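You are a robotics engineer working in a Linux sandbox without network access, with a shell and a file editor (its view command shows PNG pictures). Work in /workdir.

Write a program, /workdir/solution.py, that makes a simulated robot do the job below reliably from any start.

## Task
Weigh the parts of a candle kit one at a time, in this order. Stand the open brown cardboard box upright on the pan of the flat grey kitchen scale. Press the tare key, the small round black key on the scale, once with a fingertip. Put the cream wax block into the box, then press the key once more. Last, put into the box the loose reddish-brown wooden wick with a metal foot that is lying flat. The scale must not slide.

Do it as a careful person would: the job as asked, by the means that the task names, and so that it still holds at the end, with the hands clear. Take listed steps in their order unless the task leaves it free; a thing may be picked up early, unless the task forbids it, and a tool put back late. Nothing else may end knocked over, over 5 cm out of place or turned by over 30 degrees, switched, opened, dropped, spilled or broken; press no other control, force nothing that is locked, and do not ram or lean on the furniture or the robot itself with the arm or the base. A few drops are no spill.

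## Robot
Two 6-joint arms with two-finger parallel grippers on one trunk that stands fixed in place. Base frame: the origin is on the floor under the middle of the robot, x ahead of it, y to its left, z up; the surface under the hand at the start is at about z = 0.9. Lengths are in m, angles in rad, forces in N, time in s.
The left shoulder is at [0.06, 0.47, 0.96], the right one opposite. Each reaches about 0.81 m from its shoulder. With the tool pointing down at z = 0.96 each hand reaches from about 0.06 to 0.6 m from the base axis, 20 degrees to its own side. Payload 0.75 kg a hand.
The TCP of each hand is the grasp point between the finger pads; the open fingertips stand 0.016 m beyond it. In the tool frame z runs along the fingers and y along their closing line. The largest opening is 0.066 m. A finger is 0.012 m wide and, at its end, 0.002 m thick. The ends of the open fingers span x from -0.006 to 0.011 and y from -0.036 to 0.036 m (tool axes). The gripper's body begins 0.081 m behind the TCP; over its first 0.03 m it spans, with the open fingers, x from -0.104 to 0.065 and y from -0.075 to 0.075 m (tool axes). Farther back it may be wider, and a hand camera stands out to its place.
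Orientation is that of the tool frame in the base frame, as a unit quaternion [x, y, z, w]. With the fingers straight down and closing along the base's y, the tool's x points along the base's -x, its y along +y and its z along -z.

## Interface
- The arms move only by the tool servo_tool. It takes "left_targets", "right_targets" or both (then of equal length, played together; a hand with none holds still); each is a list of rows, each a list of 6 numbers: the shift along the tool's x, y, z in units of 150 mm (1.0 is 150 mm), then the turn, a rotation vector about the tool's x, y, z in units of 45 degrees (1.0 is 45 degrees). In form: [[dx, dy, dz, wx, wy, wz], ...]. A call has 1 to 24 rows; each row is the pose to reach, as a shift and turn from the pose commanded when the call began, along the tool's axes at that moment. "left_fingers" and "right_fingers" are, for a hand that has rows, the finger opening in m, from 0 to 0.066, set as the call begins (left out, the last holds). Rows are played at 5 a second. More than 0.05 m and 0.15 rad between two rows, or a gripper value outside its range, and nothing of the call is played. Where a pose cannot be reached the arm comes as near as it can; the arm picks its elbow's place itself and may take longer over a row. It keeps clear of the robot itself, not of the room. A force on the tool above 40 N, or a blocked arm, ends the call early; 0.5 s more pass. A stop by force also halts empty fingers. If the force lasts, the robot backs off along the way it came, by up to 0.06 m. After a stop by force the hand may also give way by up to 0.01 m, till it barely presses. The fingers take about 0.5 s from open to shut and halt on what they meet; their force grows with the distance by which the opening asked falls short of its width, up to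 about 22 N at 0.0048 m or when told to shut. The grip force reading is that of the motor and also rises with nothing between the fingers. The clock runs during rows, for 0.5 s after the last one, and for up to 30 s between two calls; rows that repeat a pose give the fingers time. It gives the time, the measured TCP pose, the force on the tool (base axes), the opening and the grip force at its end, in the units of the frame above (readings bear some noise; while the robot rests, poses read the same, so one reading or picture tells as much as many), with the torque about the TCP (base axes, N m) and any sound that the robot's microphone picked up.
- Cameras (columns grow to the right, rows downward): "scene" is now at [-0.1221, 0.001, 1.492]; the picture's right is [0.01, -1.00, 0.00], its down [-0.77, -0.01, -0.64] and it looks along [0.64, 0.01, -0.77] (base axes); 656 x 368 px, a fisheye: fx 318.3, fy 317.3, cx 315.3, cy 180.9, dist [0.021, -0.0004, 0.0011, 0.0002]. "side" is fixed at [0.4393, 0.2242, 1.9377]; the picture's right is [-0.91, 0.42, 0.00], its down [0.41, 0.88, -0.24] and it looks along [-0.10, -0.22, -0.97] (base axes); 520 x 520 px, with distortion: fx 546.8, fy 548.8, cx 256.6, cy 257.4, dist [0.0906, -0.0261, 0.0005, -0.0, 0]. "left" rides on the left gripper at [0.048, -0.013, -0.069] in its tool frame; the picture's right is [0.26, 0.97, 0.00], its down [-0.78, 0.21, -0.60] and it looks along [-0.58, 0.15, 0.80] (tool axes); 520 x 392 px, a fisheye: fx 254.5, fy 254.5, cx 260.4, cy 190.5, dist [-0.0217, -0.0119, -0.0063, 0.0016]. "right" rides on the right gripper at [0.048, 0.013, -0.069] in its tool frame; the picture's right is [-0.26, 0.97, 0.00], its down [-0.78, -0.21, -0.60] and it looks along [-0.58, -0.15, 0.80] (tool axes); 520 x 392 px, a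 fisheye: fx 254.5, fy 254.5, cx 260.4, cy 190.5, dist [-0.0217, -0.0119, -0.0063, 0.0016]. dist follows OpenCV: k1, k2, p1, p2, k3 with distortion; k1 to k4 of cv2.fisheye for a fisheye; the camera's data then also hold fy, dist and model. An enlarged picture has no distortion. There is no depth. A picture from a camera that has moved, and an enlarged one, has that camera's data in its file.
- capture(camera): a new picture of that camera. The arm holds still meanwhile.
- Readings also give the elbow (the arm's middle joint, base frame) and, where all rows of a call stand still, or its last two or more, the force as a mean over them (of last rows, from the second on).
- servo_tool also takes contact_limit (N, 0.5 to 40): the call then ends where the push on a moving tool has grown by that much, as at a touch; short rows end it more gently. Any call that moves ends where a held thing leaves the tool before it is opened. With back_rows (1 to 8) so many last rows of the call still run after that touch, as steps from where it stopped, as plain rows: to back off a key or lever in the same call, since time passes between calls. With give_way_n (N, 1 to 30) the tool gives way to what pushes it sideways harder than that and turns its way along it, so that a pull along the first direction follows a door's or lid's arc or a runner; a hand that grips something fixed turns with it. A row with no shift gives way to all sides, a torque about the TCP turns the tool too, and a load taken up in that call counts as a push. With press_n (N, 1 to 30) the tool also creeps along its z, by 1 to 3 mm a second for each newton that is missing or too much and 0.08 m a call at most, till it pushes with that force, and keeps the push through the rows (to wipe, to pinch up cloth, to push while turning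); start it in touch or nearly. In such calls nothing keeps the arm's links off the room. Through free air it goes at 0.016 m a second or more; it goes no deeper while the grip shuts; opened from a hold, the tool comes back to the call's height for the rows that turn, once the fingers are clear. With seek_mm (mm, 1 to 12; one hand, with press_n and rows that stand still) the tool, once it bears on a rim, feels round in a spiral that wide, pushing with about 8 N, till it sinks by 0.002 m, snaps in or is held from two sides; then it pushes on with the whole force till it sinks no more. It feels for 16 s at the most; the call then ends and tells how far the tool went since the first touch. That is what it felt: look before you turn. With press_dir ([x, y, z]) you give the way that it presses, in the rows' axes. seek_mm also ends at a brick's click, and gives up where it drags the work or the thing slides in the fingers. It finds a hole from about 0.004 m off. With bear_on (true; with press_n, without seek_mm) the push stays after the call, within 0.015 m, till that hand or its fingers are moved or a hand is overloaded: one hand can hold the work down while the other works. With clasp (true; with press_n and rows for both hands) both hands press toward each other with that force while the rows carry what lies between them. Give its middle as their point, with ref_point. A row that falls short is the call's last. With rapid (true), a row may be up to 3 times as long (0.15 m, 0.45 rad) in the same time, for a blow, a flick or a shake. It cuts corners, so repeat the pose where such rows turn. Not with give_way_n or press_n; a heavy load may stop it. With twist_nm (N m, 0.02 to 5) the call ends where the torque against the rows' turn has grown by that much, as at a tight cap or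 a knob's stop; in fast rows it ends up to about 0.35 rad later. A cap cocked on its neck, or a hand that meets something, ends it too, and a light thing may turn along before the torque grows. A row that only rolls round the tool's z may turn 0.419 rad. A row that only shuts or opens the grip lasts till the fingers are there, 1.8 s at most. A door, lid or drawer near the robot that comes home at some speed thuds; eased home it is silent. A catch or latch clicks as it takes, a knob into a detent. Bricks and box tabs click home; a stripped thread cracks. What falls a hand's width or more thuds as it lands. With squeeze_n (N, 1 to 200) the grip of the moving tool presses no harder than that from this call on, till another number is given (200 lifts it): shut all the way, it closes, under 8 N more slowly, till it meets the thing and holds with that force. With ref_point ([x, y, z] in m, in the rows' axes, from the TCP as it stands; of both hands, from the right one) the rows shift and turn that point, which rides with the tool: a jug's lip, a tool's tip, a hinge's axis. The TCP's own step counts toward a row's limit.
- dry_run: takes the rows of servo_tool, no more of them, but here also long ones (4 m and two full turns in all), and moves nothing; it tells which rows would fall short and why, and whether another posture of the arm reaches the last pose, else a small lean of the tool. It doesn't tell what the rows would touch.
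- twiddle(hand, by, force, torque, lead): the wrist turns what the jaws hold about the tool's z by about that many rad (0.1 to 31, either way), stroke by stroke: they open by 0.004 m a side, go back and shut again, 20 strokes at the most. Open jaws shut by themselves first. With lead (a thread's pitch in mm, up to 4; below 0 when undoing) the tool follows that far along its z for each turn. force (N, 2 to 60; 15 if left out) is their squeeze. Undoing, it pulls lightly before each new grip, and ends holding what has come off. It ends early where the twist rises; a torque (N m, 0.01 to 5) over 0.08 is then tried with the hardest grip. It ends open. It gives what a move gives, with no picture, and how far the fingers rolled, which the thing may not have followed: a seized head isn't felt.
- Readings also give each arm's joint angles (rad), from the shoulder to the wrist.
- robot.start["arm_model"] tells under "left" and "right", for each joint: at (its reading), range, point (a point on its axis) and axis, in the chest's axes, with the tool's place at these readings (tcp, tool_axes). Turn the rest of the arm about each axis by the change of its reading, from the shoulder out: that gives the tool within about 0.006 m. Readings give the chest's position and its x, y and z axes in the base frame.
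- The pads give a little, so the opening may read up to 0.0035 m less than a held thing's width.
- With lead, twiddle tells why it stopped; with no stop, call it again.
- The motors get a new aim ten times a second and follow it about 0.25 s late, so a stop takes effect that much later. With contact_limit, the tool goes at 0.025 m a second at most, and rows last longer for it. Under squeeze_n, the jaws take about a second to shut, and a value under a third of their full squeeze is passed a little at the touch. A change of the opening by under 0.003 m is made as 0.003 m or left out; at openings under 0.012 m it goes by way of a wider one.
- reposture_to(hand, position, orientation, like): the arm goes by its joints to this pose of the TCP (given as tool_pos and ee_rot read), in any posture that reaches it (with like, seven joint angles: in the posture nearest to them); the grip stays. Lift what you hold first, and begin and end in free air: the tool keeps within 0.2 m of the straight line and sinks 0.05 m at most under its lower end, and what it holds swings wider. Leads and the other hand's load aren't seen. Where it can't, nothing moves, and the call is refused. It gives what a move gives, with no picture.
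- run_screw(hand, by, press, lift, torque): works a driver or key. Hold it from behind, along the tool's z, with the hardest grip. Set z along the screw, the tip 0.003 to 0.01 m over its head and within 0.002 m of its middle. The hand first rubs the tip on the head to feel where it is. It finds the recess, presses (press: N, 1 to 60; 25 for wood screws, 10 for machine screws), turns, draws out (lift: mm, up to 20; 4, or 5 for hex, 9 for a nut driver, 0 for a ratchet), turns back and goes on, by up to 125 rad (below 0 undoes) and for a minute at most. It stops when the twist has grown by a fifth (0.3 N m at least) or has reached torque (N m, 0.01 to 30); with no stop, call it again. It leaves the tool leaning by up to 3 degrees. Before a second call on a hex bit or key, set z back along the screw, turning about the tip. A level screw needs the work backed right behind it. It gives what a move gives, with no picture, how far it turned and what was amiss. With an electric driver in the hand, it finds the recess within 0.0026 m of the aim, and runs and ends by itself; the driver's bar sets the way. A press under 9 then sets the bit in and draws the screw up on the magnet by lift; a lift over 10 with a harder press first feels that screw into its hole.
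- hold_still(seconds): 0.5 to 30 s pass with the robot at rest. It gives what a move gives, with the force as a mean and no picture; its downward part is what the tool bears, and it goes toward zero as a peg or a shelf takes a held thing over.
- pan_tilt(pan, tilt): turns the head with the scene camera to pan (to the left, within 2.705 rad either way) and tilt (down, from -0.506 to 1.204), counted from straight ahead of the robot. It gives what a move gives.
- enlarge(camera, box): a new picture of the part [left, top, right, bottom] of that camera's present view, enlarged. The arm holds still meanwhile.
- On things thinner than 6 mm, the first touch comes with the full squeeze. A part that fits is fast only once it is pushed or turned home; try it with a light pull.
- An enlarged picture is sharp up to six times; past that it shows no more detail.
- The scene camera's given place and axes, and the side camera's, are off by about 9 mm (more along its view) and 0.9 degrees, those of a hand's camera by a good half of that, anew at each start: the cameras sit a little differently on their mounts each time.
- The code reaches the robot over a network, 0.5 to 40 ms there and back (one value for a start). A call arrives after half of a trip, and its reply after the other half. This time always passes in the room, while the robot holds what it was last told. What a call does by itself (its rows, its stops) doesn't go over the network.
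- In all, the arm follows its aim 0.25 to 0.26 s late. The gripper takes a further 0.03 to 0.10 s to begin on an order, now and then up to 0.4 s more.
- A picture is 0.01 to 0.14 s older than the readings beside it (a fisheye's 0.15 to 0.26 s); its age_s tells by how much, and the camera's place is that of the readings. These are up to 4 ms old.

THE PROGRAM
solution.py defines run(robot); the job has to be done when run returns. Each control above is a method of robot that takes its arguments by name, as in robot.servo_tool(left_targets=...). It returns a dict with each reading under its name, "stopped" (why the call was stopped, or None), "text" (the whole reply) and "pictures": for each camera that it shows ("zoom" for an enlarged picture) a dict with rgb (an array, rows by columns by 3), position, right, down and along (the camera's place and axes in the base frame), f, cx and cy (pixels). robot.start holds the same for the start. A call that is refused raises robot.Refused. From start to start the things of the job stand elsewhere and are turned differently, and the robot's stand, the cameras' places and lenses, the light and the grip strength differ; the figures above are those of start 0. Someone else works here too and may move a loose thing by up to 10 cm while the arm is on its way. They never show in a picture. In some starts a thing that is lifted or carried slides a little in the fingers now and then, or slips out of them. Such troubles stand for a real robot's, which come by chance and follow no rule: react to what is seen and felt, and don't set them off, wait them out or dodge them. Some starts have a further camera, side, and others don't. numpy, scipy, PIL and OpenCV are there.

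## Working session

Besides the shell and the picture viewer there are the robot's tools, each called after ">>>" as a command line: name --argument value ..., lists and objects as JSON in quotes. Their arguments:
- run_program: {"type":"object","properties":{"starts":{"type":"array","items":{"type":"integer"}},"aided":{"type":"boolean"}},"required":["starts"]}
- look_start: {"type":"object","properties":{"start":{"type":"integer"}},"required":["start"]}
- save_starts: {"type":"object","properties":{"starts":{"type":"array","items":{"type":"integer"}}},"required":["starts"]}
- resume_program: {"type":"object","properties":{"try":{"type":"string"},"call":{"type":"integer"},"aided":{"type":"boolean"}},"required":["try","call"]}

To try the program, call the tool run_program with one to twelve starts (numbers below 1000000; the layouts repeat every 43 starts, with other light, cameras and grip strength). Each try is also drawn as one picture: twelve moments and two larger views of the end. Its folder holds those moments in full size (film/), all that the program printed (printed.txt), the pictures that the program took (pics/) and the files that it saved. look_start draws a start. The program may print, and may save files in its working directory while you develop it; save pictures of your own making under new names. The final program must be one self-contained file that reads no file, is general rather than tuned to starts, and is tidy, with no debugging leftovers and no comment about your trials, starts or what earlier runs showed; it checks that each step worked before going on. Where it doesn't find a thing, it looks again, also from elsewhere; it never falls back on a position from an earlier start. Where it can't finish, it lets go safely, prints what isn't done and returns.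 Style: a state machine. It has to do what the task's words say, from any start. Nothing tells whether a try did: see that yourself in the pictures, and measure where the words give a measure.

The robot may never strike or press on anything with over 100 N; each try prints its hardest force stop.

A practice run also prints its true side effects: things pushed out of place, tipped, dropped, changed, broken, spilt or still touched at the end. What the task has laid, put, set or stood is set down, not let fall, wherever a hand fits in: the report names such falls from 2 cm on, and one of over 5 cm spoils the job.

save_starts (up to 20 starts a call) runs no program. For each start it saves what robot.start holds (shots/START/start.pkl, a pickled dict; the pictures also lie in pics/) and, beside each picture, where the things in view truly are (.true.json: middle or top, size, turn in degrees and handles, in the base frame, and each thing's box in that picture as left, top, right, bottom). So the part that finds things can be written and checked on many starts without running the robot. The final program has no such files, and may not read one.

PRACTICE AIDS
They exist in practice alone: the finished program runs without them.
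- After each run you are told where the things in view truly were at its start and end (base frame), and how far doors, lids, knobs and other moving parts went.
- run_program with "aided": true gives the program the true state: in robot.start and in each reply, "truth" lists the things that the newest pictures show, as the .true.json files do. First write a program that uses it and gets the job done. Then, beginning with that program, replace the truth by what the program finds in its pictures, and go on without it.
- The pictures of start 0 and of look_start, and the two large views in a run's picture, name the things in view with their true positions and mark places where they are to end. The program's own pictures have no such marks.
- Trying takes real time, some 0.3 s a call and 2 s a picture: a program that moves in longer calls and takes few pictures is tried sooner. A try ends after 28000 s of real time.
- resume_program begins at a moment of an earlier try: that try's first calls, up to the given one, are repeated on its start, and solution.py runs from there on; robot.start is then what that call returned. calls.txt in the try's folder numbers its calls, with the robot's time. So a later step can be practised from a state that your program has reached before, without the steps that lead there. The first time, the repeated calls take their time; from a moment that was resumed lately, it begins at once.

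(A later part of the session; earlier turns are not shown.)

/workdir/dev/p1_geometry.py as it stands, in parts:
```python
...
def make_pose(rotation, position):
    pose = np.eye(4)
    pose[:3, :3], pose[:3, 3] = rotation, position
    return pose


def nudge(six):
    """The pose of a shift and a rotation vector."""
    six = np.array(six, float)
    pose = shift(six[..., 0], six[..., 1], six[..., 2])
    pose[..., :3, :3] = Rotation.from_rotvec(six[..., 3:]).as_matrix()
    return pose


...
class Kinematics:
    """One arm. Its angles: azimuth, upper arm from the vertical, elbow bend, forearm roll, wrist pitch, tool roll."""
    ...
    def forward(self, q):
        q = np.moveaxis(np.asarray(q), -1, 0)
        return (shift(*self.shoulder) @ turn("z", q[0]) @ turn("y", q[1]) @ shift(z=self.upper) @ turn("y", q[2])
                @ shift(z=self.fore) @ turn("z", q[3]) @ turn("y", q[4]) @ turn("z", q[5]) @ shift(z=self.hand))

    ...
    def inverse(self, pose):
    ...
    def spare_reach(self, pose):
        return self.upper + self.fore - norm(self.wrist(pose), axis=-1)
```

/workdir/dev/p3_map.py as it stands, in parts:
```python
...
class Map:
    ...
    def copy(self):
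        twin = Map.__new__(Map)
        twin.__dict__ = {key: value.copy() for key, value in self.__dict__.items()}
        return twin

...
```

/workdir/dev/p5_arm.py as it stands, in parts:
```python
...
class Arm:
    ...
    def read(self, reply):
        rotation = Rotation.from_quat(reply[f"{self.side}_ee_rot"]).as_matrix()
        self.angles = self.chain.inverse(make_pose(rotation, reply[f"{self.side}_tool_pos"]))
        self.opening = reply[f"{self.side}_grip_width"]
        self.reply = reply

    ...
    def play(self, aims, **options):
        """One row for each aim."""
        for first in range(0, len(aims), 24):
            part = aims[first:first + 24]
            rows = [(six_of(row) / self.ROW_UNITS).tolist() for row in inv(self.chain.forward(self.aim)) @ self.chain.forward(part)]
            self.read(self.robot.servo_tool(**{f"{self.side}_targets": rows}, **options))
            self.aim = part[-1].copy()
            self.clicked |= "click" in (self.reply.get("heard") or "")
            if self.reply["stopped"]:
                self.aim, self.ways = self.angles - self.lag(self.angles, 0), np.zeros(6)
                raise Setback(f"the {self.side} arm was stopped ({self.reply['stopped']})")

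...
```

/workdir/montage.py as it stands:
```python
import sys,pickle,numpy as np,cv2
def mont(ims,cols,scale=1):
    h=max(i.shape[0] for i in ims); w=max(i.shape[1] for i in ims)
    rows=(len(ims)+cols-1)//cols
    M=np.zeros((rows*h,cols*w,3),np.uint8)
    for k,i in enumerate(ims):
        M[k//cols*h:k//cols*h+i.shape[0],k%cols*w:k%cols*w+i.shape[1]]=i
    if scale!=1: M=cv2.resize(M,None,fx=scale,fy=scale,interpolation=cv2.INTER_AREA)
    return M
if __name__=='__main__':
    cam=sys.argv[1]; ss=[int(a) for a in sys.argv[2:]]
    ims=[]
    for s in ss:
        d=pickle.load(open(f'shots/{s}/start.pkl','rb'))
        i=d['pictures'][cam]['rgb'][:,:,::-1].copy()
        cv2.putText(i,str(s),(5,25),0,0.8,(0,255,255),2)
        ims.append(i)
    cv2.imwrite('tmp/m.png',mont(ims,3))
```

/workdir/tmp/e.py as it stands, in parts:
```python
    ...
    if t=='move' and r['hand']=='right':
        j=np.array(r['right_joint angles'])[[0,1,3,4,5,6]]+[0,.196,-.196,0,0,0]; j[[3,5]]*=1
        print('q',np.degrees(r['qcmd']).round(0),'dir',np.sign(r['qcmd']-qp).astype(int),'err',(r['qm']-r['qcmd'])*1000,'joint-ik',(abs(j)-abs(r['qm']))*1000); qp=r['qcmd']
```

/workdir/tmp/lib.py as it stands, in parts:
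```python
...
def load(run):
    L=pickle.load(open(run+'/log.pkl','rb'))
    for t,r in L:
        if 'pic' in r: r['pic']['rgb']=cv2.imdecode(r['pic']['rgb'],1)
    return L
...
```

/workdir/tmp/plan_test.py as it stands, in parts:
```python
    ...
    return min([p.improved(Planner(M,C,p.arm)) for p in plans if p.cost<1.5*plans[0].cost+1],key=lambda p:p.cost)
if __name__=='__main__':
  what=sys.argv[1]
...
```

```bash
cd /workdir; cat dev/p7_job.py
```

```text
# ---------------------------------------------------------------- the job

class State(Enum):
    SURVEY = auto()
    NEXT_STEP = auto()
    SEARCH = auto()
    APPROACH = auto()
    GRASP = auto()
    CARRY = auto()
    SET_DOWN = auto()
    CHECK_PLACE = auto()
    AIM_AT_KEY = auto()
    PRESS_KEY = auto()
    RECOVER = auto()
    FINISH = auto()
    GIVE_UP = auto()
    END = auto()


class Job:
    """The state machine. Each state is the method of its name, which returns the next state or raises a Setback."""
    STEPS = [("box", "stand the box on the pan"), ("key", "tare the box"), ("wax", "put the wax into the box"),
             ("key", "tare the wax"), ("wick", "put the wick into the box")]
    LOOKOUTS = [(0.45, -0.25), (0.45, 0.0), (0.45, 0.25), (0.45, -0.5)]
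    FAST, SLOW, ATTEMPTS = 0.035, 0.008, 8

    def __init__(self, robot):
        self.robot = robot
        self.arms = {side: Arm(robot, side) for side in ("left", "right")}
        self.map = Map(self.arms)
        self.steps, self.attempts, self.doubts = list(self.STEPS), 0, []
        self.eyes = self.clutter = None
        self.arm = self.arms["right"]
        self.plan = None        # the plan being carried out
        self.pickup = None      # the plan by which the held thing was taken
        self.stroke = None      # the stroke that the hand is in, while it is among things

    def run(self):
        state = State.SURVEY
        while state is not State.END:
            trace("==", state.name, self.steps[:1] and self.name)  # DEBUG
            try:
                state = getattr(self, state.name.lower())()
            except (Setback, self.robot.Refused) as setback:
                print(f"Setback in {state.name}: {setback}")
                trace("SETBACK", setback)  # DEBUG
                self.attempts += 1
                state = State.RECOVER if self.attempts < self.ATTEMPTS else State.GIVE_UP

    # -- what is known

    @property
    def name(self):
        """The thing that the present step is about."""
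        return self.steps[0][0]

    def held(self):
        return next((name for name in self.map.anchors if self.map.holders[name]), None)

    def fits_grip(self, name):
        return -0.005 < self.arm.opening - self.map.shapes[name].width < 0.005

    def box_on_pan(self):
        foot = apply(inv(self.map.pose("scale")) @ self.map.pose("box"), corners([BOX_SIDE, BOX_SIDE, 0])) - PAN_MIDDLE
        trace("  box on pan", (PAN_SIZE / 2 - np.abs(foot[:, :2]).max(0)) * 1000, np.abs(foot[:, 2]).max() * 1000)  # DEBUG
        return (np.abs(foot) < [*(PAN_SIZE / 2 + 0.004), 0.006]).all()

    def step_done(self):
        print(f"Done: {self.steps.pop(0)[1]}")
        self.attempts = 0
        for arm in self.arms.values():
            arm.clicked = False
        return State.NEXT_STEP

    # -- planning

    def planner(self, arm=None):
        return Planner(self.map, self.clutter, arm or self.arm)

    def best(self, make):
        """The cheaper of the two arms' plans."""
        plans = sorted((make(self.planner(arm)) for arm in self.arms.values()), key=lambda plan: plan.cost)
        plans = [plan.improved(self.planner(plan.arm)) for plan in plans if plan.cost < 1.5 * plans[0].cost + 1]
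        return min(plans, key=lambda plan: plan.cost)

    def choose_move(self, name):
        """One grip for the whole way or, where that is too hard, a move to a place that allows a better grip."""
        plan = self.best(lambda planner: planner.plan_move(name))
        if plan.cost > HARD:
            onward = self.best(lambda planner: planner.plan_onward(name))
            trace("  direct", describe(plan), "onward", round(onward.cost, 1))  # DEBUG
            if onward.cost + 4 < plan.cost:
                relay = self.best(lambda planner: planner.plan_move(name, onward))
                plan = relay if max(onward.cost, relay.cost) + 3 < plan.cost else plan
        return plan

    def begin(self, plan):
        """Takes up a plan, with the other arm out of the way."""
        trace("  plan", describe(plan))  # DEBUG
        if plan.cost > IMPOSSIBLE:
            raise Setback(f"there is no safe way to {self.steps[0][1]}")
        if plan.arm is not self.arm:
            self.park(self.arm)
        self.plan, self.arm = plan, plan.arm

    def refine(self):
        self.plan = self.plan.refined(self.planner())
        trace("  refined", describe(self.plan))  # DEBUG
        return self.plan

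    # -- moving

    def travel(self, pose, rise=0.0):
        """Takes the tool round the things to a pose, or to a place above it."""
        name, planner = self.held(), self.planner()
        load = apply(self.map.anchored(name), self.map.shapes[name].points) if name else np.zeros((0, 3))
        goal = planner.raised(pose, rise) if rise else self.map.angles_for(self.arm.side, pose)
        self.arm.follow(planner.route(goal, load), self.FAST)

    def glide(self, pose, pace=SLOW, **options):
        """Takes the tool to a pose in a straight line. Returns by how much it misses it."""
        start = self.map.tool(self.arm.side)
        change = np.r_[pose[:3, 3] - start[:3, 3], Rotation.from_matrix(pose[:3, :3] @ start[:3, :3].T).as_rotvec()]
        line = nudged(start, np.linspace(0, 1, 2 + int(norm(change[:3]) / 0.012))[1:, None] * change)
        self.arm.follow(self.map.angles_for(self.arm.side, line), pace, **options)
        trace("  glide", round(norm(change[:3]) * 1000), "miss", (self.map.tool(self.arm.side) - pose)[:3, 3] * 1000, self.arm.reply[self.arm.side + "_wrist_force"])  # DEBUG
        return norm((self.map.tool(self.arm.side) - pose)[:3, 3])

    def enter(self, stroke, *shares):
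        """Goes along a stroke from stop to stop, for as long as nothing is in the way."""
        self.stroke = stroke
        for share in shares:
            if self.glide(stroke.at(share)) > 0.013:
                raise Setback(f"something is in the way of the {self.arm.side} hand")

    def withdraw(self):
        if self.stroke:
            self.glide(self.stroke.at(1))
        self.stroke = None

    def park(self, arm):
        """Takes an empty hand up and aside, out of the head's sight of the bench."""
        angles = arm.chain.inverse(shift(0.25, math.copysign(0.5, arm.chain.shoulder[1]), 1.2) @ DOWN)
        if norm(angles - arm.angles) > 0.1:
            arm.follow(self.planner(arm).route(angles, np.zeros((0, 3))) if self.clutter else [angles], self.FAST)

    def look_down(self, spot):
        """A hand camera's picture from above a spot on the bench."""
        self.begin(self.best(lambda planner: planner.plan_look(np.array([*spot, TABLE + 0.03]))))
        self.travel(self.plan.look)
        view = self.eyes.capture(self.arm.side)
        self.eyes.landmarks(view)
        return view

    def check_held(self):
        name = self.name
        seen = self.eyes.track_held(self.arm, name)
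        trace("  held", seen, self.arm.opening)  # DEBUG
        if not self.fits_grip(name) or (name == "box" and not seen):
            self.map.forget(name)
            raise Setback(f"the {name} is not in the hand")

    # -- states

    def survey(self):
        for arm in self.arms.values():
            self.park(arm)
        self.eyes = Eyes(self.robot, self.map)
        view = self.eyes.bench_view()
        for name in SHAPES:
            self.eyes.find(name, view)
        self.clutter = Clutter(view, self.map.camera(view), self.map.things().values())
        return State.NEXT_STEP

    def missing(self):
        """The first of the things that the present step needs and the map lacks."""
        return next((name for name in ("scale", "box", self.name) if name in SHAPES and name not in self.map.anchors), None)

    def next_step(self):
        if not self.steps:
            return State.FINISH
        if self.missing():
            return State.SEARCH
        if self.name != "box" and not self.box_on_pan():
            self.steps.insert(0, self.STEPS[0])
        if self.name == "box" and self.box_on_pan():
            return self.step_done()
        return State.AIM_AT_KEY if self.name == "key" else State.APPROACH

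    def search(self):
        """Looks for a thing from the head, then from the hands: into the box and all over the bench."""
        name, eyes = self.missing(), self.eyes
        self.park(self.arm)

        def views():
            yield eyes.bench_view()
            if name in ("wax", "wick"):
                yield self.look_down(self.map.pose("box")[:2, 3])
            for spot in self.LOOKOUTS:
                yield eyes.bench_view(spot, (0.45, 0.45))
            for spot in self.LOOKOUTS:
                yield self.look_down(spot)

        for view in views():
            if name in ("wax", "wick") and view.camera != "scene" and eyes.in_box(view, name):
                if not eyes.find(name, view):
                    shape = SHAPES[name][0]
                    self.map.place(name, Thing(shape, self.map.pose("box") @ shift(z=BOX_WALL) @ shape.rest), eyes.ASKEW)
                return self.step_done()
            if eyes.find(name, view) or (name != "scale" and eyes.find(name, view, eyes.ASKEW)):
                return State.NEXT_STEP
        self.attempts += 2
        raise Setback(f"the {name} is nowhere to be seen")

    def approach(self):
        self.begin(self.choose_move(self.name))
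        self.travel(self.plan.take.at(1), 0.06)
        self.arm.grip(self.planner().take_opening(self.name))
        return State.APPROACH if self.eyes.track(self.arm, self.name) > 0.02 else State.GRASP

    def grasp(self):
        name, arm = self.name, self.arm
        self.travel(self.refine().take.at(1))
        if self.eyes.track(arm, name) > 0.015:
            return State.APPROACH
        self.enter(self.refine().take, 1, 0.55, 0.2, 0)
        arm.grip(0.0)
        trace("  width", arm.opening, arm.reply[arm.side + "_gripper_force"])  # DEBUG
        if not self.fits_grip(name):
            arm.grip(self.planner().take_opening(name))
            self.map.forget(name)
            raise Setback(f"the fingers missed the {name}")
        self.pickup = self.plan
        in_hand = Thing(self.map.shapes[name], inv(self.map.tool(arm.side)) @ self.map.pose(name))
        self.map.place(name, in_hand, sigmas(2, 3), arm.side)
        self.withdraw()
        return State.CARRY

    def carry(self):
        self.check_held()
        self.begin(self.planner().plan_put(self.name, self.pickup.onward))
        self.travel(self.plan.put.at(1), 0.01)
        self.check_held()
        return State.SET_DOWN

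    def set_down(self):
        name = self.name
        self.enter(self.refine().put, 1, 0.75)
        self.check_held()
        self.enter(self.refine().put, 0.5, 0.27, 0.1, 0)
        self.eyes.capture(self.arm.side)  # DEBUG
        self.arm.grip(self.planner().release_opening(name))
        play = 0.3 if name == "box" or self.pickup.onward else 2.0
        self.map.place(name, Thing(self.map.shapes[name], self.plan.rest), sigmas([6, 6, play], [play, play, 8]))
        self.withdraw()
        return State.CHECK_PLACE

    def check_place(self):
        name, eyes = self.name, self.eyes
        if name == "box" or self.pickup.onward:
            eyes.track(self.arm, name)
            self.attempts += 1
            return State.NEXT_STEP if self.attempts < self.ATTEMPTS else State.GIVE_UP
        self.map.loosen("box", sigmas([1.5, 1.5, 0], [0, 0, 1]))
        views = [eyes.close_up("box"), eyes.capture(self.arm.side)]
        for view in views:
            eyes.landmarks(view)
        if not any([eyes.in_box(view, name) for view in views]) or eyes.display_zero("scene"):
            self.map.forget(name)
            raise Setback(f"the {name} is not seen in the box")
        return self.step_done()

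    def aim_at_key(self):
        self.begin(self.best(Planner.plan_press))
        self.travel(self.plan.press.at(1), 0.06)
        if self.eyes.track(self.arm, "box") > 0.006:
            return State.NEXT_STEP
        self.arm.grip(0.0)
        self.travel(self.refine().press.at(1))
        self.eyes.landmarks(self.eyes.capture(self.arm.side))
        self.enter(self.refine().press, 0.25)
        self.eyes.landmarks(self.eyes.capture(self.arm.side))
        self.eyes.display_zero(self.arm.side)  # DEBUG
        return State.PRESS_KEY

    def press_key(self):
        arm = self.arm
        self.enter(self.refine().press, 0)
        pressed = moved(self.plan.on_key, np.arange(0.003, 0.0151, 0.002)[:, None] * [0, 0, -1])
        self.glide(pressed[0], free=False, relax=False)
        arm.push(self.map.angles_for(arm.side, pressed))
        trace("  pushed", arm.clicked, (self.map.tool(arm.side) - self.plan.on_key)[:3, 3] * 1000, arm.reply[arm.side + "_wrist_force"], arm.opening)  # DEBUG
        self.eyes.capture(arm.side)  # DEBUG
        self.glide(self.stroke.at(0), self.FAST)
        self.enter(self.stroke, 0.25)
        zero = self.eyes.display_zero(arm.side)
        self.withdraw()
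        if zero is None:
            self.park(arm)
            zero = self.eyes.display_zero("scene")
        if not (arm.clicked or zero):
            raise Setback("the key did not answer")
        if zero is False:
            self.doubts.append(f"{self.steps[0][1]}: the key clicked, but the display does not read 0")
        return self.step_done()

    def recover(self):
        """Backs out of the things, then goes on with what the hand holds or looks afresh."""
        if not self.clutter:
            return State.SURVEY
        self.withdraw()
        if self.held() and self.fits_grip(self.name):
            return State.CARRY
        self.map.forget(self.held())
        if self.steps and self.name == "key" and self.arm.clicked:
            return self.step_done()
        return State.NEXT_STEP

    def finish(self):
        self.park(self.arm)
        view = self.eyes.close_up("box")
        if not (self.map.observe(view, "box") or self.eyes.find("box", self.eyes.bench_view())) or not self.box_on_pan():
            self.doubts.append("the box is not seen squarely on the pan at the end")
        for doubt in self.doubts:
            print(f"In doubt: {doubt}")
        return State.END

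    def give_up(self):
        """Puts what the hand holds back where it was taken, clears the bench and tells what is left."""
        name = self.held()
        if name:
            with suppress(Setback, self.robot.Refused):
                self.withdraw()
                self.travel(self.pickup.take.at(1))
                self.enter(self.pickup.take, 0)
            with suppress(Setback, self.robot.Refused):
                self.arm.grip(self.planner().take_opening(name))
        with suppress(Setback, self.robot.Refused):
            self.withdraw()
            self.park(self.arm)
        for _, words in self.steps:
            print(f"Not done: {words}")
        return State.END


def run(robot):
    robot = spy(robot)  # DEBUG
    Job(robot).run()
```

```bash
cd /workdir; cut -c1-210 runs/014_start109/trace.txt | head -150; cat tmp/lib.py; cat tmp/sub.py
```

```text
== SURVEY box
    #6 scene: scale 0.97 e[9,14,0] |
find scale scene 0.97 True 2
    #7 scene: box 1.00 e[5,12,0] |
find box scene 1.0 True 1
    #8 scene: wax 1.00 e[8,13,0] |
find wax scene 1.0 True 2
    #9 scene: wick 0.98 e[7,12,0] |
find wick scene 0.98 True 2
== NEXT_STEP box
  box on pan [-216.1 -180.3] 17.960087175198414
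== APPROACH box
  plan left cost 1.1 take tilt 39 put tilt 40 1.383 -0.006 0.026 0.68 0. 0. 0.002 0. 0. 0. 0.893 0.006 -0.006 -0.472
    #13 scene: box 1.00 e[6,12,0] |
    #13 left: fingers 0.47 | box 0.63 e[6,12,0] |
== GRASP box
  refined left cost 1.2 take tilt 39 put tilt 40 1.372 -0.006 0.026 0.685 0. 0. -0.003 0. 0. 0. 0.853 0.006 -0.005 -0.471
    #16 scene: box 0.86 e[6,12,0] |
    #16 left: fingers 0.00 | box 0.47 e[6,12,0] |
  refined left cost 1.2 take tilt 39 put tilt 40 1.354 -0.007 0.026 0.692 0. 0. 0.002 0. 0. 0. 0.908 0.006 -0.005 -0.471
  glide 10 miss [-1.6  0.7  0.2] [-6.0, 1.9, -4.0]
  glide 25 miss [-0.5 -0.7 -1.2] [2.7, -1.3, -2.2]
  glide 18 miss [ 0.2 -0.1  0.6] [8.4, -2.2, 1.1]
  glide 12 miss [-1.1  1.3 -0.2] [-7.0, 2.1, -5.7]
  width 0.0018 32.9
  glide 54 miss [ 0.7 -0.9  0.2] [2.9, -0.8, 1.4]
== CARRY box
  MOVED 23 open gift box [ 0. -2. 55.] tilt 0
    #24 left: box 0.26 e[5,8,-4] tilt 6/0 |
    #24 scene: box 0.00[[(119,196,238)],24,0.99] |
  held True 0.0018
  plan left cost 0.0 put tilt 45 0. 0. 0. 0.182 0.001 -0.001 -0.139
  MOVED 26 open gift box [ 212. -139.   21.] tilt 6
    #27 left: wick 0.81 e[8,11,0] | box 0.27 e[7,5,3] tilt 1/6 |
    #27 scene: box 0.00[[(178,178,240)],37,0.14] |
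  held True 0.0018
== SET_DOWN box
  refined left cost 0.0 put tilt 47 -0. 0. 0. 0.163 -0. 0. -0.
  glide 22 miss [  0.6   1.1 -11.7] [23.8, -11.9, 4.0]
  glide 2 miss [-0.7 -0.8  5.1] [16.9, -9.2, 4.6]
  MOVED 30 open gift box [  3.  -1. -26.] tilt 8
    #31 left: wick 0.76 e[8,11,0] | box 0.29 e[7,4,4] tilt 2/8 |
    #31 scene: box 0.00[[(160,161,240)],40,0.28] |
  held True 0.0018
  refined left cost 0.0 put tilt 48 -0. -0. 0. 0.086 -0. 0. 0.
  glide 15 miss [ 0.4 -0.8  1. ] [4.2, -3.3, 0.2]
  glide 10 miss [0.6 0.7 3.2] [13.5, -4.7, 4.1]
  glide 10 miss [ 0.2 -1.7  5.7] [6.8, -3.9, 4.2]
  glide 10 miss [ 0.3 -3.2  7.2] [8.0, -5.3, 6.4]
  MOVED 36 open gift box [  2.  -1. -26.] tilt 6
  glide 33 miss [  0.1   4.8 -13.1] [-7.0, 4.2, -2.8]
== CHECK_PLACE box
  MOVED 39 open gift box [ 0. -2. -6.] tilt 0
    #40 scene: box 0.70 e[8,12,0] |
    #40 left: fingers 0.76 | wick 0.71 e[8,10,0] | box 0.38 e[7,11,0] |
== NEXT_STEP box
  box on pan [6.6 3.9] 0.5483566388116389
== NEXT_STEP key
  box on pan [6.6 3.9] 0.5483566388116389
== AIM_AT_KEY key
  plan left cost 3.6 press tilt 52 -0.433 0.912 -1.102 0.163 0.266
    #43 scene: box 0.97 e[7,12,0] |
    #43 left: fingers 0.95 | scale 0.47 e[7,12,0] | box 0.43 e[8,12,0] |
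  refined left cost 3.6 press tilt 52 -0.438 0.901 -1.062 0.183 0.279
    #46 left: scale 0.37 e[8,12,0] | box 0.51 e[8,12,0] |
  refined left cost 3.6 press tilt 52 -0.438 0.903 -1.064 0.055 0.269
  glide 46 miss [ -4.6   5.2 -14.6] [-4.4, 0.9, -2.7]
SETBACK something is in the way of the left hand
== RECOVER key
  glide 73 miss [ -1.4   4.6 -18.8] [1.6, -2.3, -2.6]
== NEXT_STEP key
  box on pan [6.4 1.8] 0.45451778298660067
== AIM_AT_KEY key
  plan left cost 3.6 press tilt 52 -0.438 0.903 -1.064 0.115 0.267
    #51 scene: box 0.95 e[8,12,0] |
    #51 left: fingers 0.54 | scale 0.49 e[8,12,0] | box 0.62 e[8,12,0] |
  refined left cost 3.6 press tilt 52 -0.438 0.903 -1.067 0.153 0.268
    #54 left: scale 0.39 e[8,12,0] | box 0.54 e[8,12,0] |
  refined left cost 3.7 press tilt 52 -0.438 0.905 -1.07 0.129 0.266
  glide 48 miss [ -3.7   6.  -15.4] [-5.8, 1.7, -1.2]
SETBACK something is in the way of the left hand
== RECOVER key
  glide 74 miss [ -2.2   4.2 -19.7] [20.9, -7.7, 2.8]
== NEXT_STEP key
  box on pan [6.3 1.9] 0.5447676742351761
== AIM_AT_KEY key
  plan left cost 3.7 press tilt 52 -0.438 0.905 -1.069 0.005 0.267
    #59 scene: box 0.96 e[8,12,0] |
    #59 left: fingers 0.54 | scale 0.46 e[8,12,0] | box 0.63 e[8,12,0] |
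  refined left cost 3.7 press tilt 52 -0.439 0.905 -1.072 -0.058 0.268
    #62 left: scale 0.40 e[8,12,0] | box 0.55 e[8,12,0] |
  refined left cost 3.7 press tilt 52 -0.438 0.906 -1.071 -0.044 0.269
  glide 49 miss [ 0.7 -0.6 -5.9] [-15.3, 4.1, -4.9]
    #64 left: scale 0.74 e[7,12,0] | box 0.00[[(28,65,180)],1,0.09] |
    #66 left: scale 0.00[[(11,162,162),(28,90,155)],5,0.29] |
  display left None
== PRESS_KEY key
  refined left cost 3.6 press tilt 52 -0.438 0.902 -1.064 -0.112 0.273
  glide 15 miss [ 0.9  3.  -3.9] [23.9, -7.7, 1.9]
  glide 15 miss [ 0.3 -1.9  8.1] [0.7, 1.2, 4.8]
  !! 71  ['heard: click']
  pushed True [ 0.7 -3.2 -2.7] [16.1, -4.7, 7.2] 0.0
  glide 19 miss [-1.6 -0.3  3.7] [-9.2, 2.8, -2.5]
  glide 16 miss [ 1.8 -2.  -1.6] [23.7, -7.8, 2.5]
    #77 left: scale 0.00[[(38,162,162),(14,80,159)],9,0.28] |
  display left None
  glide 62 miss [-1.2  1.2 -0.9] [24.1, -8.2, 4.7]
  display scene None
== NEXT_STEP wax
  box on pan [6.6 1.8] 0.5692158585439804
== APPROACH wax
  direct right cost 115.4 take tilt 50 put tilt 73 fall 36 1.077 -0.014 0.012 0.868 0.129 -0.246 -0.702 -0.008 0.008 0.013 1.966 0.469 -0.23 -0.161 onward 12.1
  plan right cost 14.5 take tilt 48 put tilt 48 RELAY 1.774 -0.002 0.018 0.823 0.171 -0.206 -0.158 0.412 0.061 0. -1.798 -0.005 0. 0.003
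    #85 scene: wax 1.00 e[10,11,0] |
    #85 right: fingers 0.82 | box 0.59 e[8,11,0] | wax 0.00[[(10,26,72)],5,0.04] |
find wax right 0.6 False 0
SETBACK the wax is not where it was
== RECOVER wax
== NEXT_STEP wax
== SEARCH wax
  !! 86 stopped in row 4 (right hand): the force on the tool passed its limit at 40 N (the readings are from after the []
SETBACK the right arm was stopped (stopped in row 4 (right hand): the force on the tool passed its limit at 40 N (the readings are from after the stop); the commanded pose is now the measured one)
== RECOVER wax
== NEXT_STEP wax
== SEARCH wax
    #89 scene: wax 1.00 e[10,11,0] |
find wax scene 1.0 True 2
== NEXT_STEP wax
  box on pan [6.6 1.8] 0.597493177995484
== APPROACH wax
  direct right cost 112.8 take tilt 49 put tilt 72 fall 36 0.284 0.014 0.018 -0.84 -0.192 -0.225 -0.442 -0.008 0.009 0.001 -1.206 -0.477 0.301 -0.164 onward 11.9
  plan right cost 14.2 take tilt 48 put tilt 48 RELAY 0.56 0.003 0.018 -0.822 -0.167 -0.201 -0.181 0.402 0.052 0. 1.135 0.002 0.002 -0.005
    #93 scene: wax 1.00 e[10,11,0] |
    #93 right: fingers 0.78 | box 0.56 e[8,11,0] | wax 0.00[[(19,42,69)],19,0.28] | wax 0.69 e[-1,33,0] |
find wax right 0.69 True 1
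== APPROACH wax
  direct right cost 110.4 take tilt 52 put tilt 69 fall 36 1.478 -0.006 0.011 0.896 0.065 -0.233 -0.315 0.001 0.007 0.002 2.015 0.343 -0.254 -0.177 onward 11.5
  plan right cost 12.5 take tilt 48 put tilt 47 RELAY 1.981 0.004 0.018 0.819 0.14 -0.147 -0.235 0.385 0.054 0. -1.844 -0.002 0. -0.016
    #97 scene: wax 0.00[[(46,112,112)],13,0.09] |
    #99 scene: wax 1.00 e[11,12,0] |
find wax scene 1.0 True 2
    #99 right: fingers 0.76 | box 0.56 e[8,12,0] | wax 0.00[[(15,38,70)],13,0.2] | wax 0.60 e[0,34,0] |
find wax right 0.6 False 1
SETBACK the wax is not where it was
== RECOVER wax
== NEXT_STEP wax
== SEARCH wax
    #102 scene: wax 1.00 e[11,12,0] |
find wax scene 1.0 True 2
== NEXT_STEP wax
import sys,glob,pickle,time,json,os
sys.path.insert(0,'.'); FIT=[]
for f in sorted(glob.glob('dev/p[1-4]*.py')): exec(open(f).read())
from montage import mont
np.set_printoptions(precision=2,suppress=True,linewidth=200)
def true_things(T):
    th={t['name']:t for t in T}; out={}
    for k,n,z,dy in(('box','open gift box',.9,0),('scale','kitchen scale',.9,0),('wax','wax block',.914,0),('wick','spare wooden wick',.904,90)):
        if n in th: out[k]=shift(*th[n]['centre'][:2],z)@turn('z',math.radians(th[n]['yaw']+dy))@turn('y',.053*(k=='wick'))
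    return out
def load(run):
    L=pickle.load(open(run+'/log.pkl','rb'))
    for t,r in L:
        if 'pic' in r: r['pic']['rgb']=cv2.imdecode(r['pic']['rgb'],1)
    return L
DATA=sorted(glob.glob('runs/00[67]_*'))
heading=lambda T: math.atan2(T[1,0],T[0,0])
wrap=lambda a,p=2*math.pi:(a+p/2)%p-p/2
def sub(path, old, new, count=1):
    s = open(path).read()
    assert s.count(old) >= 1, (path, old)
    open(path, "w").write(s.replace(old, new, count))
```

```bash
cd /workdir; cat > tmp/fr.py <<'EOF'
exec(open('tmp/lib.py').read())
def jac(ch,q):
    T=ch.forward(q); J=np.zeros((6,6))
    for k in range(6):
        d=q.copy(); d[k]+=1e-6; U=ch.forward(d)
        J[:3,k]=(U[:3,3]-T[:3,3])/1e-6; J[3:,k]=Rotation.from_matrix(U[:3,:3]@T[:3,:3].T).as_rotvec()/1e-6
    return J
def pose_of(r,s): return make_pose(Rotation.from_quat(r[s+'_ee_rot']).as_matrix(),r[s+'_tool_pos'])
def series(run,side):
    start,moves=pickle.load(open(run+'/moves.pkl','rb')); ch=Kinematics(start,side)
    C=pose_of(start,side); out=[]
    for a,r in moves:
        if side+'_targets' not in a: continue
        rows=np.array(a[side+'_targets'])*np.repeat([.15,math.pi/4],3)
        cs=C@nudge(rows); C=cs[-1]; M=pose_of(r,side)
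        if r['stopped']: C=M
        q=ch.inverse(M); qc=ch.inverse(C); w=np.r_[r[side+'_wrist_force'],r[side+'_ft_torque']]
        out.append(dict(q=q,qc=qc,qs=ch.inverse(cs),tau=jac(ch,q).T@w,w=w,stop=bool(r['stopped']),j=np.array(r[side+'_joint angles']),t=r['time'],grip=r[side+'_grip_width'],spare=ch.spare_reach(M),sc=ch.spare_reach(C)))
    return start,ch,out
if __name__=='__main__':
  for side in ('left','right'):
    start,ch,o=series(sys.argv[1],side)
    print(side, np.array(start[side+'_joint angles']), ch.inverse(pose_of(start,side)))
    for e in o[:int(sys.argv[2])]: print(e['q'].round(2), 'lag',((e['q']-e['qc'])*1000).round().astype(int),'tau',e['tau'].round(2),'spare %.0f %.0f'%(e['spare']*1000,e['sc']*1000),'STOP'*e['stop'])
EOF
python3 tmp/fr.py runs/014_start109 45
```

```text
left [0.86 0.11 0.   1.03 0.   2.01 0.86] [-0.86  0.31  0.83  0.    2.01 -0.86]
[ 0.15 -0.22  1.3   0.    2.07  0.16] lag [ 27   8  -4 -18   2  24] tau [-0.27  0.25 -1.38 -0.32 -0.55 -0.01] spare 124 125 
[-0.34  0.11  1.49 -0.67  1.45  1.5 ] lag [  9 -16   0  -4   5   4] tau [-0.25 -1.7  -1.13 -0.46  0.6  -0.02] spare 161 161 
[-0.34  0.11  1.49 -0.66  1.45  1.5 ] lag [  6 -10  -1  -2   5   0] tau [-0.32 -0.5   1.72  0.38  1.49  0.  ] spare 161 161 
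[-0.35  0.19  1.65 -0.75  1.3   1.65] lag [ 4 10 -6 -2  5 -2] tau [ 0.75  0.67 -0.51  0.05 -1.05 -0.02] spare 194 195 
[-0.35  0.16  1.66 -0.75  1.31  1.66] lag [ 4  5 -1 -1  6  2] tau [-0.76  0.75  2.45  0.63  0.97 -0.01] spare 197 197 
[-0.35  0.19  1.72 -0.78  1.25  1.72] lag [ 4  9  1 -7  7  6] tau [ 0.35  0.97 -0.05 -0.03 -0.6  -0.08] spare 210 210 
[-0.35  0.21  1.76 -0.79  1.2   1.76] lag [ 3  8  0 -5  6  4] tau [ 1.2   0.21 -2.31 -0.54 -1.27 -0.05] spare 219 219 
[-0.35  0.22  1.78 -0.79  1.17  1.78] lag [ 3  5  3  1  8 -1] tau [-0.95  1.66  3.46  1.01  1.    0.02] spare 225 224 
[-0.35  0.22  1.78 -0.8   1.17  1.78] lag [ 3  3  4 -4  6  5] tau [-0.02  0.02 -0.8  -0.16 -0.2   0.04] spare 225 224 
[-0.35  0.16  1.66 -0.76  1.3   1.66] lag [ 3  6  0 -3  6  2] tau [ 0.28 -0.02 -0.85 -0.14 -0.28 -0.01] spare 196 196 
[-0.52  0.93  0.47 -0.61  1.19  0.84] lag [  0  23 -27   6  18 -16] tau [-1.34  0.22  1.37 -0.11  1.67 -0.  ] spare 17 19 
[-0.51  0.91  0.63 -0.67  1.08  0.95] lag [ 3 26  1 -2  5  3] tau [ 3.44 -0.43 -4.49 -0.05 -4.55  0.02] spare 29 29 
[-0.51  0.89  0.64 -0.67  1.06  0.96] lag [ 2 21  1 -5  5  1] tau [ 2.05 -1.21 -3.82 -0.3  -3.28  0.01] spare 31 31 
[-0.5   0.91  0.66 -0.72  1.05  0.99] lag [ 0 24 -7 -1  7 -5] tau [-0.17  0.44 -0.5  -0.05 -0.54  0.03] spare 32 33 
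[-0.5   0.9   0.69 -0.73  1.03  1.02] lag [  1  21 -12   3  10  -6] tau [ 2.85 -1.53 -3.21 -0.28 -2.47 -0.08] spare 36 37 
[-0.5   0.9   0.71 -0.75  1.01  1.04] lag [ -1  18 -21  -1  11   2] tau [ 0.68 -2.13 -2.6  -0.33 -1.42  0.08] spare 38 40 
[-0.5   0.9   0.72 -0.77  0.99  1.06] lag [ -3  13 -26 -13   4  12] tau [ 0.56 -3.7  -3.98 -0.63 -2.04  0.17] spare 39 42 
[-0.5   0.9   0.72 -0.76  0.99  1.06] lag [ -3  13 -28 -11   4  13] tau [ 0.07 -1.1  -1.39 -0.31 -0.78 -0.01] spare 39 42 
[-0.49  0.92  0.6  -0.69  1.12  0.93] lag [  3  22 -12  -2  13  -2] tau [-0.65  1.18  2.01  0.24  1.56 -0.03] spare 27 28 
[-0.33  0.93  0.43 -0.52  1.04  1.31] lag [  3  40 -38   0  23  -9] tau [ 1.56 -2.07 -4.4  -0.15 -4.02  0.06] spare 14 17 
[-0.33  0.93  0.43 -0.52  1.04  1.31] lag [  3  39 -36   0  22  -9] tau [ 0.79  0.04 -1.11  0.16 -1.5   0.08] spare 14 17 
[-0.34  1.    0.51 -0.56  0.92  1.34] lag [  2  31 -25  -8  20  -4] tau [ 0.39 -0.19 -1.36  0.   -1.45  0.06] spare 20 22 
[-0.34  1.08  0.55 -0.62  0.82  1.43] lag [-1 20 -6 -5 10 -3] tau [-0.61  1.55  1.47  0.07  0.63 -0.04] spare 23 23 
[-0.34  1.    0.52 -0.57  0.92  1.35] lag [ 0 28 -9 -4  8 -6] tau [-0.82  1.75  0.71  0.09 -0.14  0.04] spare 20 21 
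[-0.34  0.94  0.42 -0.51  1.05  1.26] lag [  1  38 -30   0  17  -6] tau [ 1.78 -1.97 -4.45 -0.17 -4.19  0.01] spare 13 15 
[-0.34  0.94  0.42 -0.51  1.05  1.26] lag [  1  38 -29  -1  17  -6] tau [ 1.77 -1.89 -4.25 -0.13 -3.98  0.05] spare 13 15 
[-0.34  0.99  0.53 -0.57  0.91  1.36] lag [ 1 18 -6 -7 11  0] tau [-0.21 -0.17 -0.27 -0.03 -0.03  0.03] spare 21 21 
[-0.34  1.08  0.55 -0.62  0.82  1.43] lag [ -2  22  -9   4   9 -12] tau [-0.76  0.89  1.44  0.19  1.12  0.06] spare 23 23 
[-0.34  1.    0.53 -0.57  0.91  1.36] lag [-1 26 -3 -5  6 -2] tau [ 1.64 -0.63 -3.61 -0.07 -3.58  0.07] spare 21 21 
[-0.33  0.91  0.48 -0.53  1.03  1.29] lag [  5  10  23 -15  -7  15] tau [ 1.82 -1.93 -4.28 -0.14 -3.77  0.05] spare 17 16 
[-0.33  0.91  0.48 -0.54  1.03  1.29] lag [  6  10  22 -17  -6  14] tau [ 0.74 -0.36 -1.91 -0.03 -1.93  0.03] spare 17 16 
[-0.33  0.99  0.53 -0.57  0.91  1.37] lag [ 0 15 -6 -4 10 -2] tau [-0.97  1.07  1.83  0.19  1.53  0.04] spare 21 21 
[-0.34  1.11  0.48 -0.63  0.83  1.45] lag [ -1  30 -19   1  18  -3] tau [-2.06  3.02  3.85  0.28  2.64 -0.01] spare 18 19 
[-0.34  1.12  0.52 -0.66  0.78  1.47] lag [ 3 25  6 -7  0  4] tau [ 2.33 -1.19 -3.99 -0.19 -3.52  0.02] spare 20 20 
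[-0.34  1.13  0.52 -0.67  0.77  1.49] lag [  3   0 -18   8  18 -18] tau [ 0.72 -3.06 -1.76 -0.16 -0.2   0.06] spare 20 21 
[-0.34  1.14  0.51 -0.67  0.77  1.49] lag [  3   3 -24  12  23 -25] tau [-0.6  -2.17 -0.47 -0.2   0.83  0.02] spare 20 22 
[-0.34  1.14  0.52 -0.68  0.76  1.5 ] lag [  3   2 -23   9  18 -22] tau [ 0.73 -3.09 -1.44 -0.17  0.09  0.04] spare 20 22 
[-0.34  1.14  0.53 -0.69  0.75  1.51] lag [  2   3 -14  -1  10 -13] tau [ 1.75 -5.23 -5.41 -0.62 -2.93  0.06] spare 21 22 
[-0.34  1.14  0.53 -0.7   0.74  1.51] lag [  2   0 -14  -3   9 -12] tau [ 1.89 -5.22 -5.35 -0.59 -2.87  0.07] spare 22 23 
[-0.34  1.11  0.51 -0.66  0.8   1.47] lag [  2  12  21 -13  -4  12] tau [-1.13  1.8   2.41  0.3   1.73  0.04] spare 19 18 
[-0.34  1.11  0.47 -0.62  0.84  1.42] lag [  0  33 -15   2  13  -9] tau [ 2.31 -1.07 -3.79 -0.14 -3.62  0.01] spare 16 17 
[-0.33  0.98  0.52 -0.6   0.91  1.39] lag [  2  21  10 -10   1  10] tau [ 2.07 -1.02 -4.17 -0.17 -3.92  0.02] spare 20 20 
[ 0.16 -0.24  1.31 -0.01  2.07  0.15] lag [ 20  12   1 -17  -4  20] tau [ 0.02  0.07 -2.47 -0.03 -1.8   0.09] spare 126 125 
[ 0.16 -0.24  1.31 -0.01  2.07  0.15] lag [ 23   0   6 -13   1  13] tau [-0.11  0.45 -0.28 -0.05 -0.04 -0.1 ] spare 126 124 
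right [-0.   -0.34  0.    1.58 -0.    1.9   0.  ] [-0.   -0.14  1.39 -0.    1.9   0.01]
[-0.16 -0.23  1.32  0.    2.06 -0.16] lag [ -8   0   6   4  -4 -10] tau [-0.    0.57  0.49 -0.08 -0.33  0.03] spare 127 126 
[ 0.25  0.99  0.44  0.73  1.31 -1.34] lag [  5  21   0 -11   6   3] tau [-2.59 -1.15 -2.42 -0.04 -2.45  0.  ] spare 14 14 
[ 0.25  0.99  0.44  0.73  1.31 -1.34] lag [  5  21   0 -11   6   3] tau [-1.59 -0.64 -2.04  0.08 -2.27  0.01] spare 14 14 
[ 0.24  0.94  0.52  0.74  1.29 -1.36] lag [0 0 0 0 0 0] tau [ 4.29  2.62  6.5  -0.61  6.48 -0.02] spare 21 21 STOP
[-0.14 -0.21  1.3  -0.01  2.07 -0.15] lag [ -7   1   4   4  -4 -10] tau [-0.05  0.2  -0.77 -0.08 -0.57 -0.01] spare 124 124 
[ 0.19  1.    0.45  0.76  1.35 -1.37] lag [  1  24 -13  -9   7   6] tau [-1.69  0.01 -0.98 -0.06 -1.44  0.04] spare 15 16 
[ 0.19  1.    0.45  0.76  1.35 -1.36] lag [  1  26 -18 -10  11   8] tau [-0.43  0.09 -0.35  0.04 -0.59  0.01] spare 15 16 
[ 0.21  0.99  0.45  0.75  1.38 -1.35] lag [ 4 16 -5 -6  7  0] tau [-1.9  -1.32 -3.22  0.26 -3.38 -0.  ] spare 15 16 
[ 0.21  0.99  0.45  0.75  1.38 -1.35] lag [ 4 16 -5 -6  6  0] tau [-2.36 -1.66 -3.09  0.15 -2.99  0.01] spare 15 16 
[-0.16 -0.23  1.31  0.01  2.06 -0.16] lag [-10   0   1   9  -6 -11] tau [-0.34 -0.13 -1.45 -0.35 -0.79  0.01] spare 125 125 
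[ 0.2   0.98  0.47  0.74  1.34 -1.37] lag [  4  21 -14  -7  10   5] tau [ 3.25  3.12  4.67 -0.46  4.   -0.  ] spare 17 18 
[ 0.2   0.98  0.47  0.74  1.34 -1.37] lag [  4  24 -17  -7  10   5] tau [-3.23 -2.85 -4.76  0.44 -4.34  0.01] spare 17 18 
[ 0.21  0.99  0.45  0.75  1.37 -1.34] lag [ 6 22 -9 -5  8  7] tau [ 0.21  0.58 -0.02 -0.08 -0.43  0.01] spare 15 16 
[ 0.21  0.99  0.45  0.75  1.37 -1.34] lag [ 5 21 -6 -2  6  3] tau [ 0.32  0.68  0.46 -0.14  0.12  0.01] spare 16 16 
[ 0.22  1.16  0.34  0.75  1.33 -1.38] lag [  3  39 -36  -8  18   9] tau [-3.49 -1.71 -4.18  0.08 -5.14 -0.01] spare 9 10 
[ 0.22  1.15  0.35  0.76  1.32 -1.4 ] lag [0 0 0 0 0 0] tau [ 2.44  2.41  3.32 -0.52  3.22 -0.08] spare 9 9 STOP
[ 0.23  1.15  0.35  0.75  1.32 -1.4 ] lag [ -1   1 -10  -7   3   8] tau [ 1.02 -0.45  0.32  0.11  0.97 -0.01] spare 9 10 
[ 0.23  1.12  0.39  0.75  1.33 -1.39] lag [0 0 0 0 0 0] tau [ 4.41  2.13  5.73 -0.44  7.15  0.01] spare 11 11 STOP
[ 0.23  1.08  0.4   0.74  1.35 -1.35] lag [0 0 0 0 0 0] tau [ 0.64 -2.27 -0.9   0.48  0.56  0.01] spare 12 12 STOP
[ 0.23  1.04  0.42  0.73  1.37 -1.31] lag [0 0 0 0 0 0] tau [ 2.2   2.3   3.33 -0.51  3.06 -0.01] spare 14 14 STOP
[ 0.23  1.01  0.45  0.73  1.36 -1.32] lag [0 0 0 0 0 0] tau [ 3.13  0.86  3.29 -0.14  3.96 -0.02] spare 15 15 STOP
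[-0.15 -0.21  1.31 -0.01  2.07 -0.15] lag [-20   1  10   7  -4 -12] tau [-0.2   0.46 -1.66 -0.24 -0.88  0.  ] spare 125 124 
```

```bash
cd /workdir; cat > tmp/fr2.py <<'EOF'
__name__='x'
exec(open('tmp/fr.py').read())
start,moves=pickle.load(open('runs/014_start109/moves.pkl','rb'))
for a,r in moves:
    if r['stopped']: print(r['stopped'][:60], r['time'], r.get('right_wrist_force'), [k for k in r if not k.startswith(('left','right'))])
start,ch,o=series('runs/014_start109','right')
np.set_printoptions(precision=3)
for i,e in enumerate(o):
    if e['stop'] or i in (9,):
        print(i,'from',o[i-1]['q'],'cmd',o[i-1]['qc']); print(((e['qs'][:7]-o[i-1]['qc'])*1000).round().astype(int)); print('end',((e['q']-o[i-1]['qc'])*1000).round(), e['w'])
EOF
python3 tmp/fr2.py; grep -n -i "stop" runs/014_start109/calls.txt | head
```

```text
stopped in row 4 (right hand): the force on the tool passed  186.5 [-33.0, -7.9, -9.2] ['stopped', 'time', 'chest position', 'chest axes', 'head pan, tilt', 'stops so far', 'stopped in row 4 (right hand)']
stopped in row 6 (right hand): the force on the tool passed  343.7 [-16.8, -3.3, -4.4] ['stopped', 'time', 'chest position', 'chest axes', 'head pan, tilt', 'stops so far', 'stopped in row 6 (right hand)']
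stopped in row 4 (right hand): the force on the tool passed  376.5 [-33.4, -8.3, -3.7] ['stopped', 'time', 'chest position', 'chest axes', 'head pan, tilt', 'stops so far', 'stopped in row 4 (right hand)']
stopped in row 3 (right hand): the force on the tool passed  407.5 [-2.0, -0.2, 4.0] ['stopped', 'time', 'chest position', 'chest axes', 'head pan, tilt', 'stops so far', 'stopped in row 3 (right hand)']
stopped in row 5 (right hand): the force on the tool passed  439.2 [-14.9, -2.9, -5.0] ['stopped', 'time', 'chest position', 'chest axes', 'head pan, tilt', 'stops so far', 'stopped in row 5 (right hand)']
stopped in row 3 (right hand): the force on the tool passed  470.2 [-20.0, -3.7, -3.5] ['stopped', 'time', 'chest position', 'chest axes', 'head pan, tilt', 'stops so far', 'stopped in row 3 (right hand)']
3 from [ 0.25   0.991  0.437  0.728  1.312 -1.337] cmd [ 0.245  0.97   0.437  0.739  1.306 -1.34 ]
[[  -1   -6    2    1   -1   -1]
 [  -6  -54   55    8  -13  -17]
 [ -21 -211  288   31  -57  -82]
 [ -33 -349  495   51  -96 -139]
 [ -54 -432  581   19  -65  -95]
 [ -84 -498  606  -44    3   11]
 [-113 -562  632 -105   69  115]]
end [ -3. -34.  87.   3. -21. -20.] [-33.    -7.9   -9.2    0.16  -0.3   -0.24]
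9 from [ 0.214  0.986  0.45   0.75   1.376 -1.347] cmd [ 0.21   0.97   0.455  0.756  1.37  -1.347]
[[  -1   -6    2    1   -1   -1]
 [  -7  -59   63    8  -14  -19]
 [ -22 -219  300   27  -56  -85]
 [ -36 -361  512   44  -94 -144]
 [ -58 -440  576   -5  -48  -71]
 [ -87 -510  602  -73   19   43]
 [-113 -575  626 -137   82  152]]
end [ -371. -1201.   855.  -747.   691.  1192.] [ 3.1  -2.2   4.3  -0.08 -0.1  -0.01]
15 from [ 0.218  1.156  0.337  0.754  1.331 -1.385] cmd [ 0.215  1.117  0.372  0.762  1.313 -1.394]
[[  0  -1   0   0   0   0]
 [  1  -6   1   1  -1  -1]
 [  2 -17   4   2  -3  -2]
 [  7 -26  13   4  -8 -11]
 [ 12 -30  21   5 -13 -20]
 [ 12 -30  22   5 -14 -22]
 [ 12 -30  22   5 -14 -22]]
end [  9.  33. -22.  -4.   9.  -2.] [-16.8   -3.3   -4.4   -0.1   -0.26  -0.17]
17 from [ 0.227  1.148  0.345  0.749  1.323 -1.397] cmd [ 0.228  1.147  0.356  0.756  1.319 -1.405]
[[   0   -4    1   -1    1    1]
 [   3  -26    8   -3    5    5]
 [   3  -82   42  -11   21   36]
 [   3 -139   77  -18   38   68]
 [   3 -166   93  -21   45   83]
 [   3 -171   96  -22   47   85]
 [   3 -171   96  -22   47   85]]
end [ -2. -30.  31.  -4.  12.  18.] [-33.4   -8.3   -3.7   -0.25   0.29   0.23]
18 from [ 0.226  1.117  0.387  0.752  1.331 -1.386] cmd [ 0.226  1.117  0.387  0.752  1.331 -1.386]
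[[   4  -68   25  -11   18   31]
 [   5 -140   54  -24   38   75]
 [   5 -140   54  -24   38   75]
 [   5 -140   54  -24   38   75]
 [   2 -118   48  -21   34   71]]
end [  2. -41.  10. -12.  16.  41.] [-2.   -0.2   4.   -0.19  0.27  0.22]
19 from [ 0.228  1.076  0.397  0.74   1.348 -1.346] cmd [ 0.228  1.076  0.397  0.74   1.348 -1.346]
[[   0  -48   19   -6   10   14]
 [   0 -100   46  -13   21   34]
 [   0 -100   46  -13   21   34]
 [   0 -100   46  -13   21   34]
 [   0  -78   39  -10   17   30]]
end [ -2. -37.  27.  -6.  21.  32.] [-14.9   -2.9   -5.    -0.12  -0.1   -0.1 ]
20 from [ 0.226  1.038  0.424  0.734  1.369 -1.314] cmd [ 0.226  1.038  0.424  0.734  1.369 -1.314]
[[  5 -63  19  -6  -8  -5]
 [  5 -63  19  -6  -8  -5]
 [  5 -63  19  -6  -8  -5]
 [  2 -41  13  -3  -5  -2]]
end [  4. -33.  24.  -3. -12.  -8.] [-20.    -3.7   -3.5   -0.1   -0.11  -0.1 ]
```

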